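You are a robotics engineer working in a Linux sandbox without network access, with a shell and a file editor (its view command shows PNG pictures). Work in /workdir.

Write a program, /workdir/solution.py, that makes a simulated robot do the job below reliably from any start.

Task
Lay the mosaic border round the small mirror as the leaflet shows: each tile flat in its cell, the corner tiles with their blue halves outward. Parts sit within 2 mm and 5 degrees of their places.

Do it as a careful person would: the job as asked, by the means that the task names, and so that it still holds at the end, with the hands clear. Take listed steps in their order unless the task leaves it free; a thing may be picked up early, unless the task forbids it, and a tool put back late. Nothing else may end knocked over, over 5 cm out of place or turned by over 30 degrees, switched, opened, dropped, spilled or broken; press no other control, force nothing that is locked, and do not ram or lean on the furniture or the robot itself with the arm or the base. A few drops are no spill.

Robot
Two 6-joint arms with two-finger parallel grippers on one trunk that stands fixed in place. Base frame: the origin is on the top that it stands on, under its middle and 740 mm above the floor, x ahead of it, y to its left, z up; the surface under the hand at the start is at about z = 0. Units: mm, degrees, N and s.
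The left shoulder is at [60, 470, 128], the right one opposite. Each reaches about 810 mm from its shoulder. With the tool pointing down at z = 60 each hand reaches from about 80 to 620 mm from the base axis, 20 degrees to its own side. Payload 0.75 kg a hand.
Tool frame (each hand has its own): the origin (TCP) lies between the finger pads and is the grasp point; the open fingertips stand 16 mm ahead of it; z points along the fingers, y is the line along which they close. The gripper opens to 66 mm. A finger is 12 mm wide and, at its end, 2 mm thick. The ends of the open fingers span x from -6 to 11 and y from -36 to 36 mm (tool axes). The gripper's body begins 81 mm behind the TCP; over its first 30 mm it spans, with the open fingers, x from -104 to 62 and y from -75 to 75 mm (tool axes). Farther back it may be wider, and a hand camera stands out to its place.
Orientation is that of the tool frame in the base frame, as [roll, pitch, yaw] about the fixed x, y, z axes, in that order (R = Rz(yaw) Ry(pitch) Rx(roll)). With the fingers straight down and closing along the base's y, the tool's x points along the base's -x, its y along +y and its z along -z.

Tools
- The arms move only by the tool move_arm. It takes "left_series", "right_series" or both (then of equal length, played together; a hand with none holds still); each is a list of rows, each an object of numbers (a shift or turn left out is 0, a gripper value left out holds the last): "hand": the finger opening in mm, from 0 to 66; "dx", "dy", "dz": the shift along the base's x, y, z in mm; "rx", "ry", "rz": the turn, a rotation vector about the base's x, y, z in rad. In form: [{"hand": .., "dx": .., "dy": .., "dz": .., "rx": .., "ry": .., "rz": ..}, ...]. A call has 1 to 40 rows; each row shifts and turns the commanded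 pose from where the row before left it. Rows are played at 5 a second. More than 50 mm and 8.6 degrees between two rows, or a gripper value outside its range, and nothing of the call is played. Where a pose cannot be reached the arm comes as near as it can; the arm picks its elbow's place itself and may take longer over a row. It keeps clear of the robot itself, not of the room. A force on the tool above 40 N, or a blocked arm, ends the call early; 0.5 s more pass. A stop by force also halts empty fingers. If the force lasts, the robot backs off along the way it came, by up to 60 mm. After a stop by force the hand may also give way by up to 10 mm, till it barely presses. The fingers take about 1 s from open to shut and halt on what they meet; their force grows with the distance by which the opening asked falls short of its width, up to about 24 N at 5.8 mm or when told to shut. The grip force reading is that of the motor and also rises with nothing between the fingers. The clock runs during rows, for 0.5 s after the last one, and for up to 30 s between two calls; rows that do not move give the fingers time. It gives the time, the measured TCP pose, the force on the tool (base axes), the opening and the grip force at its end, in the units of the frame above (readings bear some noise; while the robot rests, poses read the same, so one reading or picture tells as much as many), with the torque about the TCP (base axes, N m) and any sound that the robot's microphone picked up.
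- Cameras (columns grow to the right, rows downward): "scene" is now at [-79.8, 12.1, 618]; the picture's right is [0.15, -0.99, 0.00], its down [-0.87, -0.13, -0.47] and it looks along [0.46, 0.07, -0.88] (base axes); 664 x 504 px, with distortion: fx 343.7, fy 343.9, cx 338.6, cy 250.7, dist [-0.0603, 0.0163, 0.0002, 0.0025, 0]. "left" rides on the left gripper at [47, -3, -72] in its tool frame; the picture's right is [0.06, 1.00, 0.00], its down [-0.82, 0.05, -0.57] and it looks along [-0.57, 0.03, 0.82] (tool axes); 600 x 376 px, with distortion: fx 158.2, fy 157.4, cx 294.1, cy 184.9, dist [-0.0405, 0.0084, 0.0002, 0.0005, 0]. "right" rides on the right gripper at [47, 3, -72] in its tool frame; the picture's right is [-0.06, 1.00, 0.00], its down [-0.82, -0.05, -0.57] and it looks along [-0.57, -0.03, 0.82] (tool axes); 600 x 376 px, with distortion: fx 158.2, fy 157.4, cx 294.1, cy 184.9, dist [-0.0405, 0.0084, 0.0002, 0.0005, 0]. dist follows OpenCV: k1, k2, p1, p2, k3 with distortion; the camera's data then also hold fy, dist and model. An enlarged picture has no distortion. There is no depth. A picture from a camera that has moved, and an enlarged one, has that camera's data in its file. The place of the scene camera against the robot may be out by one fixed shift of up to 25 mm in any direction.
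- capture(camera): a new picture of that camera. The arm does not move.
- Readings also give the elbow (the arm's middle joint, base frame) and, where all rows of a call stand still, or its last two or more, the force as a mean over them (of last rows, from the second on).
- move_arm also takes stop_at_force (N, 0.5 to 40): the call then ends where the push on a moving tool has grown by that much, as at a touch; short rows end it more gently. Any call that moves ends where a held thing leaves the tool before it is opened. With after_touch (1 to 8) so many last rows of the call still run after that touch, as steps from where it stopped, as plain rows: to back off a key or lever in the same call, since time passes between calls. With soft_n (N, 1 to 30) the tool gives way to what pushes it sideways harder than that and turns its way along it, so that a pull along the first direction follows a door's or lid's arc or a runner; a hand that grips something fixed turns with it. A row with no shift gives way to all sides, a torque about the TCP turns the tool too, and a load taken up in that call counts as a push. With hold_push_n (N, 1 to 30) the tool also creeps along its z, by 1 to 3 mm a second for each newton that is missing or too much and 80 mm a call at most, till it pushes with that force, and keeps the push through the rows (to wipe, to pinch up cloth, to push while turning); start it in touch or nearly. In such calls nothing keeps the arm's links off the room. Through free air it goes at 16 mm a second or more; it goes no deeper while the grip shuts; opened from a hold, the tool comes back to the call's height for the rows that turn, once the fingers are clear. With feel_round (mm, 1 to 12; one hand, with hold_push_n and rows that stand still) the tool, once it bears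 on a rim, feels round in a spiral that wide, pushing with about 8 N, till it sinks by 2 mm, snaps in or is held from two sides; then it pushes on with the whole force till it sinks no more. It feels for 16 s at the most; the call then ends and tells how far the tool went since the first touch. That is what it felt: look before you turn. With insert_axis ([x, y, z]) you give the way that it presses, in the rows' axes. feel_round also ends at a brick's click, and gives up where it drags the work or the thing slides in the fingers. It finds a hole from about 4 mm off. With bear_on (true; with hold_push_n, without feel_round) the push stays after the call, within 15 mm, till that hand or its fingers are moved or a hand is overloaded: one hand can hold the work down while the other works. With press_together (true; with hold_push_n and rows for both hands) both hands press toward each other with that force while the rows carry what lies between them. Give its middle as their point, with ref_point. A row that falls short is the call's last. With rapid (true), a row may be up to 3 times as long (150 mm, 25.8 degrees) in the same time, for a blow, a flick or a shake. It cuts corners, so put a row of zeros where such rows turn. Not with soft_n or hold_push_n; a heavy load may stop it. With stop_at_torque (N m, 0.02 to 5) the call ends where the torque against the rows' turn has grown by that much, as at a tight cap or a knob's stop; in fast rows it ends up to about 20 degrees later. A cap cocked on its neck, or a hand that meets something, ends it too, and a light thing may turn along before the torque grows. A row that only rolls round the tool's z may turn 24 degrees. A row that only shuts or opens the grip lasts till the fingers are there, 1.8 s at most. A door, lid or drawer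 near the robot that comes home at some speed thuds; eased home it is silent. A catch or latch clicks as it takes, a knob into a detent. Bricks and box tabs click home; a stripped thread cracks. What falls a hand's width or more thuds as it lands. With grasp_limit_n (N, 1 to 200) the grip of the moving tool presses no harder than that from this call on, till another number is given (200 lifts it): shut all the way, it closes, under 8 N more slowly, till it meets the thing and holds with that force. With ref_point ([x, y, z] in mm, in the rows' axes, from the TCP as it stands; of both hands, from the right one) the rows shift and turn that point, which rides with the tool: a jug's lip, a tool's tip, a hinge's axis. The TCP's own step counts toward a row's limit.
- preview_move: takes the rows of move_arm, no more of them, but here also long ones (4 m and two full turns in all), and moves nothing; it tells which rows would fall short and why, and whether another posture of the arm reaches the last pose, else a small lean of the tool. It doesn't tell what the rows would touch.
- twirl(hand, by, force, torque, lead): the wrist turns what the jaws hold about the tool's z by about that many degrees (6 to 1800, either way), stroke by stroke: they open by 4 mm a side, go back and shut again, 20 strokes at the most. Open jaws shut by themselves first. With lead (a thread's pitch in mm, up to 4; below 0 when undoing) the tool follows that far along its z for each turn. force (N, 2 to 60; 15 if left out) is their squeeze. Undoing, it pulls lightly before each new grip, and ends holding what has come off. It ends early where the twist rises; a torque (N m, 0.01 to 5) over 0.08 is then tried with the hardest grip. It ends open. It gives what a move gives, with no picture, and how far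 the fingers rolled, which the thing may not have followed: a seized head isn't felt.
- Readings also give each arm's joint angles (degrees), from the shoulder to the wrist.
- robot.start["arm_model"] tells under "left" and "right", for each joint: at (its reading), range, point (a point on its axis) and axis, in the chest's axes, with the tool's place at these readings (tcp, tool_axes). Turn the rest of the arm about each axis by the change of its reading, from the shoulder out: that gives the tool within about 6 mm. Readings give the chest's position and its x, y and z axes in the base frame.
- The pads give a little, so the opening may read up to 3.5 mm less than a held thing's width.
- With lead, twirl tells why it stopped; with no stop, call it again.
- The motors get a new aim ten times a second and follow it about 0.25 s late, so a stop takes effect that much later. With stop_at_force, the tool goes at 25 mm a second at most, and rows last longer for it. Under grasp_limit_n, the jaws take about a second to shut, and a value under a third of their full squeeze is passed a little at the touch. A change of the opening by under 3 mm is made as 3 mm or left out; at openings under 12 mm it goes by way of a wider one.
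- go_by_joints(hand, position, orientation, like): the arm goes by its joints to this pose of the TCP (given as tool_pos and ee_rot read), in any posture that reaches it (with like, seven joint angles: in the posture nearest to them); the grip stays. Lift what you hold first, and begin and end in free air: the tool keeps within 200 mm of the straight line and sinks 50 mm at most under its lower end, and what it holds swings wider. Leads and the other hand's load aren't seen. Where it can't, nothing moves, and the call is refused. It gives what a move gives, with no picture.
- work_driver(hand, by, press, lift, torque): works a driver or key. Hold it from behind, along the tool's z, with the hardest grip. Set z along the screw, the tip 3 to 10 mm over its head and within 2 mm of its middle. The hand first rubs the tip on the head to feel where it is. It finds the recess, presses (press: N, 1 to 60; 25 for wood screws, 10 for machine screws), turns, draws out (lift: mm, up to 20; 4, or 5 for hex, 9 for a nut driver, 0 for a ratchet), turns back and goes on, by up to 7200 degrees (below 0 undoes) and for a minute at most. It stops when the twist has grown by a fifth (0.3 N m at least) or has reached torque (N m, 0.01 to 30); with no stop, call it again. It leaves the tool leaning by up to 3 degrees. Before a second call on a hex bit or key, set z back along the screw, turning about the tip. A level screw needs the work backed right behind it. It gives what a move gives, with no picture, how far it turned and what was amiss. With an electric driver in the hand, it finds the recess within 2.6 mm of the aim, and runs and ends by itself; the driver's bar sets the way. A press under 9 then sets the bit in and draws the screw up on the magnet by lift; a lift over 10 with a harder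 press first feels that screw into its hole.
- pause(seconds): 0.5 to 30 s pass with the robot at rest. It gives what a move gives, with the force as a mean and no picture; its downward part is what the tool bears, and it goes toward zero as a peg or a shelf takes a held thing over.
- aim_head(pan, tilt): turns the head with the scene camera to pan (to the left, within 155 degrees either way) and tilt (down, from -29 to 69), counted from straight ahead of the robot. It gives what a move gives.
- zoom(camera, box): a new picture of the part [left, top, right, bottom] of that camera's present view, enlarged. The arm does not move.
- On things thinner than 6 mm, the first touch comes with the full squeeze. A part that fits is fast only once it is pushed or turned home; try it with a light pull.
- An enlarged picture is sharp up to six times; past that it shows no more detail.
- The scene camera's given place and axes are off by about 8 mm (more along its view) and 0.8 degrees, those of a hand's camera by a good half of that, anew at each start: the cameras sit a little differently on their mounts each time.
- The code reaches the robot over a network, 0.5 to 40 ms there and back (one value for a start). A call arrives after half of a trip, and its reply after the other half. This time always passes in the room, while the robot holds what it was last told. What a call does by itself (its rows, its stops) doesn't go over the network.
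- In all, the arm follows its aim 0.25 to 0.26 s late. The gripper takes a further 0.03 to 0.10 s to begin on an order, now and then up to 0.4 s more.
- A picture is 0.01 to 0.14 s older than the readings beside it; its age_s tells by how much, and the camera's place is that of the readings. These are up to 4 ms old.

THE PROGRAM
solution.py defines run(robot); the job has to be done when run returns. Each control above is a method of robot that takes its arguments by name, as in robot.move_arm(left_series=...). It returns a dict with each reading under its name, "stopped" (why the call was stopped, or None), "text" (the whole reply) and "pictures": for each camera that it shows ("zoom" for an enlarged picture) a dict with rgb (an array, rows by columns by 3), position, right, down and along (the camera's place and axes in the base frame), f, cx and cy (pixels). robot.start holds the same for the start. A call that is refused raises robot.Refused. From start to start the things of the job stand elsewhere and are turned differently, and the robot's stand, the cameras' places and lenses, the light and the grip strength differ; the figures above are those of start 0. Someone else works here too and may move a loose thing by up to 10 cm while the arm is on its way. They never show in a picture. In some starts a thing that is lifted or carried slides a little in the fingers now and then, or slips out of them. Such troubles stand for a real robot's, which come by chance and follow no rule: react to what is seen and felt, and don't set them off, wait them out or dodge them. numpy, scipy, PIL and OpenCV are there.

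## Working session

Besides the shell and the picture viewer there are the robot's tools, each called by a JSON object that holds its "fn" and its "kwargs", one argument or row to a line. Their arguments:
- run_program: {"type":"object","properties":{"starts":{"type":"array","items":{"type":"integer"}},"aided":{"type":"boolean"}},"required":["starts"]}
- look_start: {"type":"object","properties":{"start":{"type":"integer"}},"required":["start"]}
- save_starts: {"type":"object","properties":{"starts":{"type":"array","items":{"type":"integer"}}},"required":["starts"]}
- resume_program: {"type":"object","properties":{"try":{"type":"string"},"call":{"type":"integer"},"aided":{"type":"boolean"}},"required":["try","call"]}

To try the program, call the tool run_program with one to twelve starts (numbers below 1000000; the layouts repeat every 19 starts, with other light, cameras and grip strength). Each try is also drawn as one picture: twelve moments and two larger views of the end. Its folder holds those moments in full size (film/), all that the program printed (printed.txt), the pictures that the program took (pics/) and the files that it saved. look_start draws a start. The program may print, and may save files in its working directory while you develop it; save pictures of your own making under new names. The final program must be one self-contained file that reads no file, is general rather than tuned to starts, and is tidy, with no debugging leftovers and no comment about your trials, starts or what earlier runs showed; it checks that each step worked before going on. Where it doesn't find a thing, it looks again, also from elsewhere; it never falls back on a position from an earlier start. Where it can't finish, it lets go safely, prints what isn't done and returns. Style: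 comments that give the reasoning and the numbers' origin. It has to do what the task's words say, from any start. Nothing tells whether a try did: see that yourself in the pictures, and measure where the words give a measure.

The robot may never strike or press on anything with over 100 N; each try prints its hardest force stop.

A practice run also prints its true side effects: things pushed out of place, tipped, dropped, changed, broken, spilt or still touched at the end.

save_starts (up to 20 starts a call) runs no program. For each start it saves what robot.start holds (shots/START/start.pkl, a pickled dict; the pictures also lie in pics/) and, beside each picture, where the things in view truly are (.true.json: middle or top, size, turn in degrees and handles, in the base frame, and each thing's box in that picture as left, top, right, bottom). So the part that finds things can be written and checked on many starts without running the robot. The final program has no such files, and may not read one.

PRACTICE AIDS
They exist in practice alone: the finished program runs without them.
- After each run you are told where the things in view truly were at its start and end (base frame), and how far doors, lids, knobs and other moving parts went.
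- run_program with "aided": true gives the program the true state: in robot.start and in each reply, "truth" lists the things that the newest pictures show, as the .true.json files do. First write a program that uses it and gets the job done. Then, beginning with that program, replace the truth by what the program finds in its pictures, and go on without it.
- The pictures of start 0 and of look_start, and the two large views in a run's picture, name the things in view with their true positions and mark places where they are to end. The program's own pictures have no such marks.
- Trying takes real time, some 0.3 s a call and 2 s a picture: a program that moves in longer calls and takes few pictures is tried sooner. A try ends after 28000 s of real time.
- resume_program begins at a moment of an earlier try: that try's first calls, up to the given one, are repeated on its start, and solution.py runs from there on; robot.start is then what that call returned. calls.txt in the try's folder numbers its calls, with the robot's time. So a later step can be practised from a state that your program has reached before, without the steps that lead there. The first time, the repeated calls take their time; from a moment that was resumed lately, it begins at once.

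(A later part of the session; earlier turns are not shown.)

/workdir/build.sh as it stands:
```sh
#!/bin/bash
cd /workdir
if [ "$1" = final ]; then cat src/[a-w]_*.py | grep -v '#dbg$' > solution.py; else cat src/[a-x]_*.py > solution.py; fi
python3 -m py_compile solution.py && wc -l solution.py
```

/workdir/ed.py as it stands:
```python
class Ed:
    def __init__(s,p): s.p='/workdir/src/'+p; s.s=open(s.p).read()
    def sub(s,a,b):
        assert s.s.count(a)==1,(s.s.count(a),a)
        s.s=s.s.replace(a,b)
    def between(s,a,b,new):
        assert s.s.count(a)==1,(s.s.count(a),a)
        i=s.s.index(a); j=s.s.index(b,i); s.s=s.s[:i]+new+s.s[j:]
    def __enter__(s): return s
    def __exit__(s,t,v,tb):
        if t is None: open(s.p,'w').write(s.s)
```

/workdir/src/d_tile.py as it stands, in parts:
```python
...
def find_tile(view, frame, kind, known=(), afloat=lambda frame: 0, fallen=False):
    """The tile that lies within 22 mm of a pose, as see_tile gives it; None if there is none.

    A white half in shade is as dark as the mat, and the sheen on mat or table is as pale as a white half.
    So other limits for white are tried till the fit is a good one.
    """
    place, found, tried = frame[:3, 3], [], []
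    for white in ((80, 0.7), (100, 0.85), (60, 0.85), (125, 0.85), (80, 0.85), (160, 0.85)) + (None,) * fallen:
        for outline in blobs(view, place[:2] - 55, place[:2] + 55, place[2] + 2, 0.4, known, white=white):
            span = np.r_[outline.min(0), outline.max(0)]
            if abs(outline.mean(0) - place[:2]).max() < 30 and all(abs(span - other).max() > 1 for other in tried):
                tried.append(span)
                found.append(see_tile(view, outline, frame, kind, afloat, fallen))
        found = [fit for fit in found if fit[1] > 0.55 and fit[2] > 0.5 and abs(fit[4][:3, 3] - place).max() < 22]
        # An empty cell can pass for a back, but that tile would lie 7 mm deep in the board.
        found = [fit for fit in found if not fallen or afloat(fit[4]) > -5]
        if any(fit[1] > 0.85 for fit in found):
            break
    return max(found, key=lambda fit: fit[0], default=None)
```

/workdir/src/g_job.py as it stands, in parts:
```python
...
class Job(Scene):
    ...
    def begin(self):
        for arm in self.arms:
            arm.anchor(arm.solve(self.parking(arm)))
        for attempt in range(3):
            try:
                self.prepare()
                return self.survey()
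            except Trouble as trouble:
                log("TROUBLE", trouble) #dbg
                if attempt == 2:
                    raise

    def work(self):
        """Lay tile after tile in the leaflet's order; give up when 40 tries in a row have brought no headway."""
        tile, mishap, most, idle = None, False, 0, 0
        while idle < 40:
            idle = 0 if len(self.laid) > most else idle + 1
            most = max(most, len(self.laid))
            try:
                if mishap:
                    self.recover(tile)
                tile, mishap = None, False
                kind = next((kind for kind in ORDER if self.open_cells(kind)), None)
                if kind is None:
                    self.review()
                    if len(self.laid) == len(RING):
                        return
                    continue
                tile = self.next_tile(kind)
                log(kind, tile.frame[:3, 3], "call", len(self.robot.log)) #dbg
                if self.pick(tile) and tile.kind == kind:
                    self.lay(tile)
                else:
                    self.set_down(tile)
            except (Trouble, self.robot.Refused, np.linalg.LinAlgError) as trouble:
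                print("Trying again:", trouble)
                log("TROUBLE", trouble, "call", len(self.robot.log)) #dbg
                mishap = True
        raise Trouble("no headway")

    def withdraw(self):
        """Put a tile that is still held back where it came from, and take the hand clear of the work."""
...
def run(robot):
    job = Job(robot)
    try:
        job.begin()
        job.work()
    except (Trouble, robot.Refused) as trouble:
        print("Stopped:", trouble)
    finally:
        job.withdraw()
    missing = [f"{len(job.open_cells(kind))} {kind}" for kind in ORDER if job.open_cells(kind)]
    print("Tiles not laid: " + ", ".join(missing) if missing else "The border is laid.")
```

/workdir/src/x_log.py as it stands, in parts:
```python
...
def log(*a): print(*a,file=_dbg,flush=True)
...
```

```bash
cd /workdir && cat > /tmp/e1.py <<'EOF'
from ed import Ed
with Ed('d_tile.py') as e:
    e.sub('''    place, found, tried = frame[:3, 3], [], []
    for white in ((80, 0.7), (100, 0.85), (60, 0.85), (125, 0.85), (80, 0.85), (160, 0.85)) + (None,) * fallen:
''','''    place, found, tried = frame[:3, 3], [], []
    limits = [(80, 0.7), (100, 0.85), (60, 0.85), (125, 0.85), (80, 0.85), (160, 0.85)]
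    for white in limits + [None] if fallen else limits:
''')
with Ed('g_job.py') as e:
    e.sub('''            except (Trouble, self.robot.Refused, np.linalg.LinAlgError) as trouble:
''','''            except (Trouble, self.robot.Refused, ValueError) as trouble:  # a fit to a bad picture may be singular
''')
    e.sub('''            except Trouble as trouble:
                log("TROUBLE", trouble) #dbg
''','''            except (Trouble, ValueError) as trouble:
                log("TROUBLE", trouble) #dbg
                print("While looking round:", trouble)
''')
    e.sub('''    except (Trouble, robot.Refused) as trouble:
        print("Stopped:", trouble)
    finally:
        job.withdraw()
''','''    except Exception as trouble:  # whatever it was, the hand must still let go and come clear
        import traceback; log(traceback.format_exc()) #dbg
        print("Stopped:", trouble)
    job.withdraw()
''')
EOF
PYTHONPATH=.:$PYTHONPATH python3 /tmp/e1.py && cat src/x_log.py && grep -n "\* fallen\|\* fresh\|\* bool\|\] \* \|) \* (" src/[a-w]_*.py | grep -v dbg | cut -c1-170
```

```text
import pickle, traceback
np.set_printoptions(precision=2,suppress=True,linewidth=200)
_dbg=open('dbg.txt','w')
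def log(*a): print(*a,file=_dbg,flush=True)
class Spy:
    """dev only: records every call"""
    def __init__(s,robot):
        s._r=robot; s.start=robot.start; s.Refused=robot.Refused; s.log=[]; s.truth={}
        s._rec('start',{},robot.start)
        s.log[0]['cams']={k:{a:b for a,b in p.items() if a!='rgb'} for k,p in robot.start['pictures'].items()}
    def _rec(s,name,kw,r):
        d={a:b for a,b in r.items() if a not in('text','pictures')}
        d['tag']=name; d['kw']=kw; d['n']=len(s.log); s.log.append(d)
        if name=='zoom': d['hand']=kw['camera']; d['box']=kw['box']; d['kind']=''
        if r.get('truth'): s.truth=r['truth']
        if r.get('stopped') or 'out of reach' in r['text'] or 'leant' in r['text'] or 'short' in r['text'] or 'thud' in r['text']: log('ROBOT SAYS',d['n'],r.get('stopped'),'|',r['text'][-200:].replace('\n',' / ') if not r.get('stopped') else '')
    def __getattr__(s,name):
        def f(**kw):
            r=getattr(s._r,name)(**kw); s._rec(name,kw,r); return r
        return f
    def near(s,frame):
        T=[t for t in s.truth if 'tile' in t['name']]
        if not T: return ''
        t=min(T,key=lambda t:np.linalg.norm(np.array(t['centre'][:2])-frame[:2,3])); return 'TRUE %s d %.0f tilt %s z %s'%(t['name'].split()[0],np.linalg.norm(np.array(t['centre'][:2])-frame[:2,3]),t['tilt'],t['foot_top_z'])
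    def mark(s,**k): s.log[-1].update(k)
    def save(s): pickle.dump(s.log,open('log.pkl','wb'))
_run=run
def run(robot):
    robot=Spy(robot)
    try: _run(robot)
    except Exception: log(traceback.format_exc()); raise
    finally: robot.save()
src/b_arm.py:46:            turn = rot(self.axes[i] * angle)
src/b_arm.py:162:                aims += [aims[-1]] * 2
src/b_arm.py:169:            aims.insert(0, aims[0] - np.eye(6)[1] * 0.5 * (way[1] or 1))
src/b_arm.py:171:            aims += [aims[-1], aims[-1], aims[-1] - np.eye(6)[1] * half[1]]
src/c_view.py:44:        sideways = np.array([-spread, 0, spread])[:, None, None] * along[:, None, None]
src/c_view.py:45:        places = points[:, None, None] + sideways + offsets[:, None] * outward[:, None, None]
src/c_view.py:85:    firmness = 1 / (np.array(doubt) * np.radians([57.3] * 3 + [1] * 3)) ** 2
src/d_tile.py:40:        masks["white"] &= rgb[..., 2] > np.maximum(1.35 * ground + 8, np.maximum(white[0], white[1] * rgb[..., 1]))
src/d_tile.py:47:        rays = apply(frame, CORNERS + margin * np.sign(CORNERS) * (1, 1, 0)) - eye
src/d_tile.py:48:        shadow = np.int32(np.rint((eye[:2] + rays[:, :2] * (z - eye[2]) / rays[:, 2:] - low) / step))
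src/d_tile.py:62:            if not 250 < stats[label, 4] * step ** 2 < 1900:
src/d_tile.py:85:        extent = scale[..., None] * (corners[..., :2] @ ways.T)
src/d_tile.py:88:        pull = np.dstack([scale[pick][..., None] * ways, -extent.max(1) / corners[pick][..., 2]])
src/d_tile.py:91:                               np.einsum("nkj,nk->nj", pull, misfit)[..., None])[..., 0] * free
src/d_tile.py:118:            seen = [s * eye[a] > 0 and 2 * TILE[b] * facing[a] > 0.8 for a, b, s in ((j, k, sign_j), (k, j, sign_k))]
src/d_tile.py:143:    change = np.linalg.norm(gaussian_filter1d(colours, 2, axis=1, order=1), axis=2)[:, 5:-5] * 5
src/d_tile.py:168:        place, height, pixel = steps_found(view, seen, edges, reach, edges[:, 2] * np.sign(own[2]) > 4)
src/d_tile.py:172:        error = np.hypot(0.05, 0.25 * pixel) / edges[:, 9] * np.maximum(1, 0.12 / (height + 1e-6))
src/d_tile.py:173:        return np.c_[edges[:, :6], edges[:, :3] + place[:, None] * edges[:, 6:9], error][height > 0.02]
src/d_tile.py:206:    spots = np.insert(FACE[:, :2] * (1, 0.3), axis, TILE[axis] * np.sign(eye[axis]), axis=1)
src/d_tile.py:215:    grey = colour_masks(rgb)["white"].mean() * (np.median(rgb[:, 1]) < limit)
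src/e_board.py:34:RIBS = np.array([np.r_[seat(cell)[:3, 3] * (1, 1, 0) + (TILE[0] + PLAY) * way + s * np.cross(Z, way),
src/e_board.py:59:    rise = gaussian_filter1d(shares[..., 2] - shares[..., 0], 2, axis=1, order=1)[:, 8:-8] * 5
src/e_board.py:110:            rows.append(np.c_[edges[:, :6], edges[:, :3] + place[:, None] * edges[:, 6:9], error][good])
src/e_board.py:112:            tried += good.sum() + (~good).sum() * (0.3 if feature == "rim" else 1)
src/e_board.py:127:    x, y = np.meshgrid(*[np.arange(-48, 49) * step] * 2)
src/f_calib.py:29:    x, y = np.meshgrid(*[np.arange(-24, 25)] * 2)
src/f_calib.py:38:        score = np.min(bright, 0) / (dark + 10) * (np.hypot(columns - given[0], rows - given[1]) < within)
src/f_calib.py:79:            4 * carry @ spread @ carry.T + np.diag([0.35] * 3 + [0.1 * degree] * 3) ** 2)))
src/f_calib.py:84:        rows, place = [], level @ nudge(x[:6] * np.r_[50, 50, 2, 2 * degree, 2 * degree, 20 * degree])
src/g_job.py:44:    return pose(held[:3, 3] * (1, 0, 1), rot(np.cross(axis * np.sign(axis[1]), Y)) @ held[:3, :3])
src/g_job.py:122:        ahead = unit((self.board[:3, 3] - arm.shoulder) * (1, 1, 0))
src/g_job.py:232:            middle = eye + (middle - eye) * (z - eye[2]) / (level - eye[2])
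src/g_job.py:254:            kind = max(ORDER, key=lambda k: sum(w for w, seen, _ in group if seen == k) * (0.4 if k == "white" else 1))
src/g_job.py:271:        mat = places[(labels > 0) & (stats[labels, 4] * 3 ** 2 > 10000)]
src/g_job.py:290:        feet = apply(inv(self.mat) @ frame, CORNERS if tilt_of(frame) > 5 else [-frame[2, :3] * TILE[2]])
src/g_job.py:508:            turn, leans = pose(turn=rot(grasp[:3, 1] * np.pi / 2)), (48, 43)
src/g_job.py:661:            if np.linalg.norm(off[:2]) < 0.35 - 0.07 * bool(steps) and abs(off[5]) < np.radians(0.6) and height < 6:
src/g_job.py:699:        sites = [pose(unit(tool[:3, 0] * (1, 1, 0)) * -past) @ tool for past in (31 - 35 * tool[2, 0], 18, 9)]
src/g_job.py:725:        home = seat(cell) @ quarter(count) @ pose(self.held[0, :3] * (-0.5, -0.5, 0))
src/g_job.py:764:        for cell in sorted(doubted, key=lambda cell: (self.board @ seat(cell))[1, 3] * -self.working.side):
src/g_job.py:794:            return (doubt + 2 * len(self.failures(tile)) + (place[1] * self.working.side < 0)
src/g_job.py:804:            tiles = tiles or [tile for tile in self.loose if tile.kind == kind] or doubtful * fresh
```

```bash
cd /workdir && ./build.sh final && cp solution.py old/final_029.py && awk 'length>120 {print FILENAME": "FNR": "length}' solution.py; cat src/[a-y]_*.py > solution.py && python3 -m py_compile solution.py
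```

```text
1832 solution.py
```

{"fn": "run_program", "kwargs": {
  "starts": [65,43,50],
  "aided": true
}}

```text
start 65: the program ran to its end; ended at 2031 s after 1687 calls; force stops 0; side effects: none; picture: runs/029_start65/film.png
truly, at the start (base frame, mm): small mirror board middle [261.0, -5.0, 17.0], turned -179.0 degrees; two-colour corner tile middle [223.0, 287.0, 16.0], turned -90.0 degrees; two-colour corner tile middle [405.0, -213.0, 16.0], turned -91.0 degrees; two-colour corner tile middle [418.0, -49.0, 16.0], turned 123.0 degrees; two-colour corner tile middle [434.0, 319.0, 16.0], turned 113.0 degrees; teal mosaic tile middle [432.0, 228.0, 16.0], turned -15.0 degrees; yellow mosaic tile middle [285.0, 283.0, 16.0], turned 113.0 degrees; blue mosaic tile middle [324.0, -215.0, 16.0], turned 66.0 degrees; teal mosaic tile middle [276.0, -203.0, 16.0], turned -97.0 degrees; yellow mosaic tile middle [228.0, 126.0, 16.0], turned -85.0 degrees; blue mosaic tile middle [227.0, 229.0, 16.0], turned 114.0 degrees; white mosaic tile middle [429.0, 156.0, 16.0], turned -177.0 degrees; teal mosaic tile middle [206.0, -180.0, 11.0], turned -180.0 degrees; yellow mosaic tile middle [280.0, -139.0, 16.0], turned 75.0 degrees; blue mosaic tile middle [362.0, 211.0, 16.0], turned -169.0 degrees; teal mosaic tile middle [358.0, 135.0, 16.0], turned 61.0 degrees
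truly, at the end (base frame, mm): small mirror board middle [261.0, -6.0, 17.0], turned -179.0 degrees; two-colour corner tile middle [184.0, -69.0, 28.0], turned 2.0 degrees; two-colour corner tile middle [181.0, 54.0, 28.0], turned -89.0 degrees; two-colour corner tile middle [339.0, -67.0, 28.0], turned 92.0 degrees; two-colour corner tile middle [337.0, 58.0, 28.0], turned -179.0 degrees; teal mosaic tile middle [214.0, 55.0, 28.0], turned -179.0 degrees; yellow mosaic tile middle [338.0, 27.0, 28.0], turned -89.0 degrees; blue mosaic tile middle [244.0, 56.0, 28.0], turned -89.0 degrees; teal mosaic tile middle [309.0, -67.0, 28.0], turned -89.0 degrees; yellow mosaic tile middle [184.0, -38.0, 28.0], turned -179.0 degrees; blue mosaic tile middle [338.0, -4.0, 28.0], turned 91.0 degrees; white mosaic tile middle [183.0, 24.0, 28.0], turned 2.0 degrees; teal mosaic tile middle [216.0, -69.0, 28.0], turned 91.0 degrees; yellow mosaic tile middle [246.0, -68.0, 28.0], turned 91.0 degrees; blue mosaic tile middle [183.0, -7.0, 28.0], turned 2.0 degrees; teal mosaic tile middle [305.0, 58.0, 28.0], turned 1.0 degrees
Trying again: the held thing left the tool
Trying again: the held thing left the tool
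Trying again: the held thing left the tool
Trying again: the held thing left the tool
Trying again: the tile isn't where it was
Trying again: the tile isn't where it was
Trying again: the tile is of another kind
Trying again: the tile is of another kind
Trying again: the tile is of another kind
Trying again: the tile is of another kind
Trying again: the tile looks different from every side
Trying again: the tile is of another kind
Trying again: the board isn't where it was
The border is laid.

start 43: the program ran to its end; ended at 1063 s after 926 calls; force stops 0; side effects: none; picture: runs/029_start43/film.png
truly, at the start (base frame, mm): small mirror board middle [335.0, 8.0, 17.0], turned -90.0 degrees; two-colour corner tile middle [387.0, 322.0, 16.0], turned -93.0 degrees; two-colour corner tile middle [405.0, -213.0, 16.0], turned -91.0 degrees; two-colour corner tile middle [335.0, -213.0, 16.0], turned -81.0 degrees; two-colour corner tile middle [298.0, 290.0, 16.0], turned -104.0 degrees; teal mosaic tile middle [417.0, 213.0, 16.0], turned -139.0 degrees; yellow mosaic tile middle [219.0, 343.0, 12.0], turned -58.0 degrees; blue mosaic tile middle [408.0, -165.0, 16.0], turned -176.0 degrees; teal mosaic tile middle [466.0, -267.0, 12.0], turned -138.0 degrees; yellow mosaic tile middle [216.0, -7.0, 16.0], turned 14.0 degrees; blue mosaic tile middle [265.0, 229.0, 16.0], turned -87.0 degrees; white mosaic tile middle [405.0, 163.0, 16.0], turned 7.0 degrees; teal mosaic tile middle [393.0, -282.0, 16.0], turned 91.0 degrees; blue mosaic tile middle [335.0, 229.0, 16.0], turned -86.0 degrees; teal mosaic tile middle [219.0, 173.0, 16.0], turned -125.0 degrees; yellow mosaic tile middle [218.0, -112.0, 16.0], turned -22.0 degrees
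truly, at the end (base frame, mm): small mirror board middle [335.0, 8.0, 17.0], turned -90.0 degrees; two-colour corner tile middle [273.0, 86.0, 28.0], turned -90.0 degrees; two-colour corner tile middle [273.0, -70.0, 28.0], turned 0.0 degrees; two-colour corner tile middle [397.0, -70.0, 28.0], turned 90.0 degrees; two-colour corner tile middle [397.0, 85.0, 28.0], turned -180.0 degrees; teal mosaic tile middle [397.0, 54.0, 28.0], turned 90.0 degrees; yellow mosaic tile middle [304.0, 86.0, 28.0], turned 90.0 degrees; blue mosaic tile middle [272.0, -8.0, 28.0], turned 0.0 degrees; teal mosaic tile middle [273.0, -38.0, 28.0], turned 0.0 degrees; yellow mosaic tile middle [274.0, 23.0, 28.0], turned 90.0 degrees; blue mosaic tile middle [334.0, 86.0, 28.0], turned 0.0 degrees; white mosaic tile middle [367.0, 86.0, 28.0], turned 180.0 degrees; teal mosaic tile middle [397.0, -39.0, 28.0], turned -90.0 degrees; yellow mosaic tile middle [397.0, -7.0, 28.0], turned 90.0 degrees; blue mosaic tile middle [398.0, 24.0, 28.0], turned 180.0 degrees; teal mosaic tile middle [273.0, 55.0, 28.0], turned 0.0 degrees
Trying again: the held thing left the tool
Trying again: the held thing left the tool
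Trying again: the held thing left the tool
Trying again: the held thing left the tool
The border is laid.

start 50: the program ran to its end; ended at 1336 s after 1118 calls; force stops 0; side effects: none; picture: runs/029_start50/film.png
truly, at the start (base frame, mm): small mirror board middle [275.0, 62.0, 17.0], turned -180.0 degrees; two-colour corner tile middle [385.0, 367.0, 16.0], turned 77.0 degrees; two-colour corner tile middle [365.0, -50.0, 16.0], turned 88.0 degrees; two-colour corner tile middle [285.0, -163.0, 16.0], turned -81.0 degrees; two-colour corner tile middle [211.0, 368.0, 16.0], turned -175.0 degrees; teal mosaic tile middle [355.0, 279.0, 16.0], turned 88.0 degrees; yellow mosaic tile middle [307.0, 341.0, 16.0], turned -103.0 degrees; blue mosaic tile middle [351.0, -138.0, 16.0], turned -147.0 degrees; teal mosaic tile middle [150.0, -179.0, 6.0], turned -90.0 degrees; yellow mosaic tile middle [174.0, 185.0, 16.0], turned 3.0 degrees; blue mosaic tile middle [236.0, 266.0, 16.0], turned 42.0 degrees; white mosaic tile middle [398.0, 226.0, 16.0], turned 3.0 degrees; teal mosaic tile middle [357.0, -238.0, 16.0], turned -85.0 degrees; yellow mosaic tile middle [108.0, -99.0, 6.0], turned -35.0 degrees; blue mosaic tile middle [285.0, 279.0, 16.0], turned -86.0 degrees; teal mosaic tile middle [296.0, 181.0, 16.0], turned 45.0 degrees
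truly, at the end (base frame, mm): small mirror board middle [275.0, 62.0, 17.0], turned -180.0 degrees; two-colour corner tile middle [352.0, 1.0, 28.0], turned 90.0 degrees; two-colour corner tile middle [198.0, -1.0, 28.0], turned 0.0 degrees; two-colour corner tile middle [197.0, 124.0, 28.0], turned -91.0 degrees; two-colour corner tile middle [353.0, 124.0, 28.0], turned -180.0 degrees; teal mosaic tile middle [321.0, 124.0, 28.0], turned -180.0 degrees; yellow mosaic tile middle [352.0, 93.0, 28.0], turned 0.0 degrees; blue mosaic tile middle [197.0, 61.0, 28.0], turned -180.0 degrees; teal mosaic tile middle [229.0, 0.0, 28.0], turned 90.0 degrees; yellow mosaic tile middle [260.0, 0.0, 28.0], turned 180.0 degrees; blue mosaic tile middle [260.0, 125.0, 28.0], turned -90.0 degrees; white mosaic tile middle [353.0, 32.0, 28.0], turned 0.0 degrees; teal mosaic tile middle [322.0, 0.0, 28.0], turned -180.0 degrees; yellow mosaic tile middle [290.0, 125.0, 28.0], turned 0.0 degrees; blue mosaic tile middle [353.0, 63.0, 28.0], turned -90.0 degrees; teal mosaic tile middle [228.0, 124.0, 28.0], turned 0.0 degrees
Trying again: the held thing left the tool
Trying again: the held thing left the tool
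Trying again: the held thing left the tool
Trying again: the tile isn't where it was
Trying again: the held thing left the tool
Trying again: the tile isn't where it was
Trying again: the tile is of another kind
Trying again: the tile isn't where it was
The border is laid.
```

View /workdir/runs/029_start65/film.png

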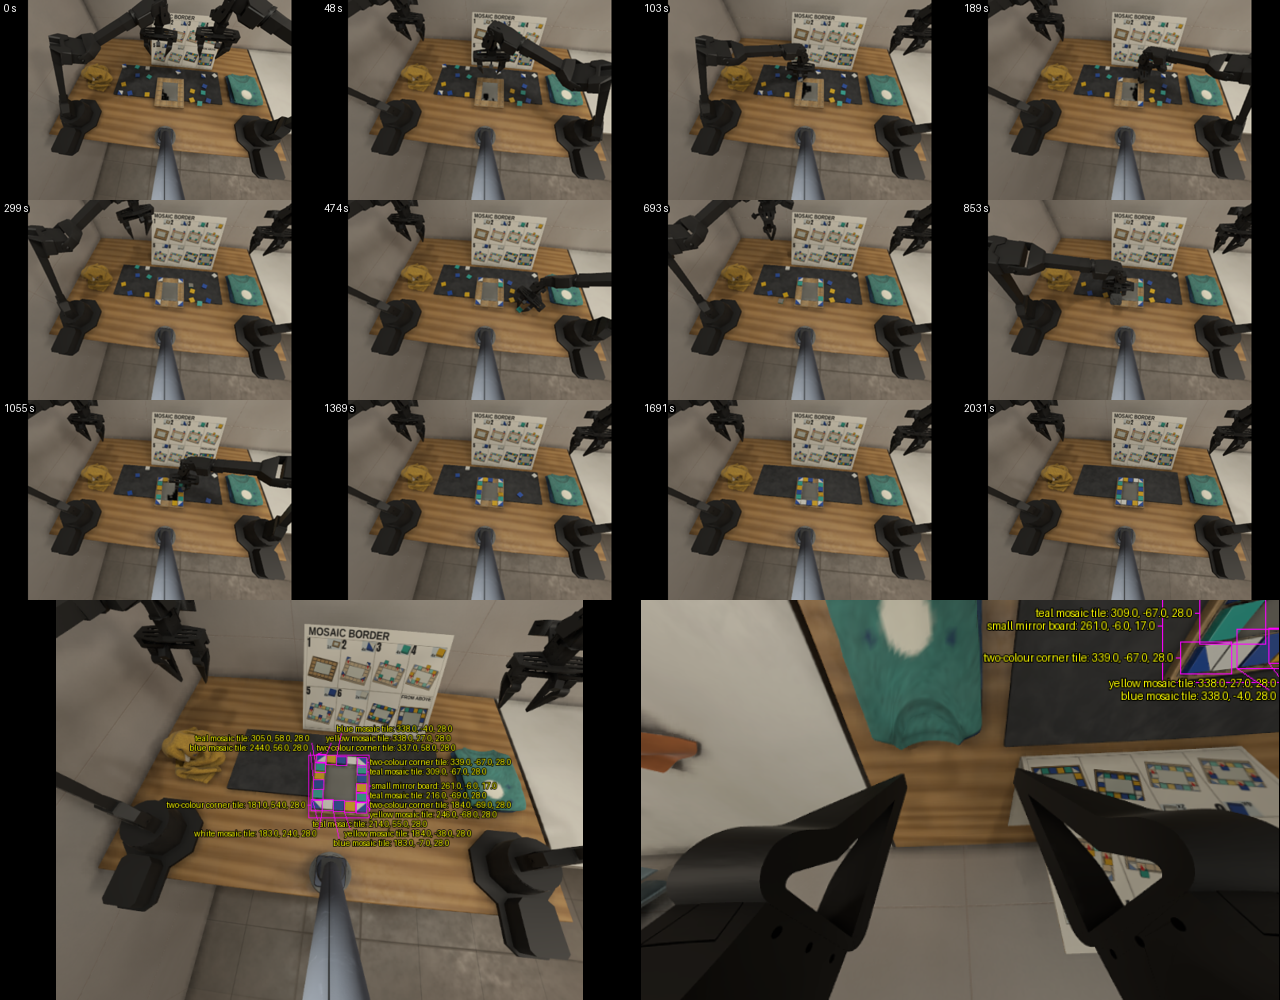

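```bash
cd /workdir && ./build.sh final && cmp solution.py old/final_029.py && md5sum solution.py && grep -cE "dbg|DROPPED" solution.py; ls runs/029_start65 runs/029_start65/film runs/023_start1901 runs/023_start1901/pics | head -70
```

```text
1832 solution.py
9a4d7eae0d3dc3707d9539a9d805340c  solution.py
0
runs/023_start1901:
calls.txt
film
film.png
pics
printed.txt
solution.py

runs/023_start1901/pics:
000_left.json
000_left.png
000_right.json
000_right.png
000_scene.json
000_scene.png
005_zoom.json
005_zoom.png
008_zoom.json
008_zoom.png
011_zoom.json
011_zoom.png
013_zoom.json
013_zoom.png
017_zoom.json
017_zoom.png
019_zoom.json
019_zoom.png
021_zoom.json
021_zoom.png
024_zoom.json
024_zoom.png
026_zoom.json
026_zoom.png
028_zoom.json
028_zoom.png
031_zoom.json
031_zoom.png
033_zoom.json
033_zoom.png
036_zoom.json
036_zoom.png
039_zoom.json
039_zoom.png
041_zoom.json
041_zoom.png
046_zoom.json
046_zoom.png
048_zoom.json
048_zoom.png
051_zoom.json
051_zoom.png
053_zoom.json
053_zoom.png
055_zoom.json
055_zoom.png
058_zoom.json
058_zoom.png
060_zoom.json
060_zoom.png
063_zoom.json
063_zoom.png
065_zoom.json
065_zoom.png
068_zoom.json
068_zoom.png
070_zoom.json
070_zoom.png
073_zoom.json
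073_zoom.png
075_zoom.json
```

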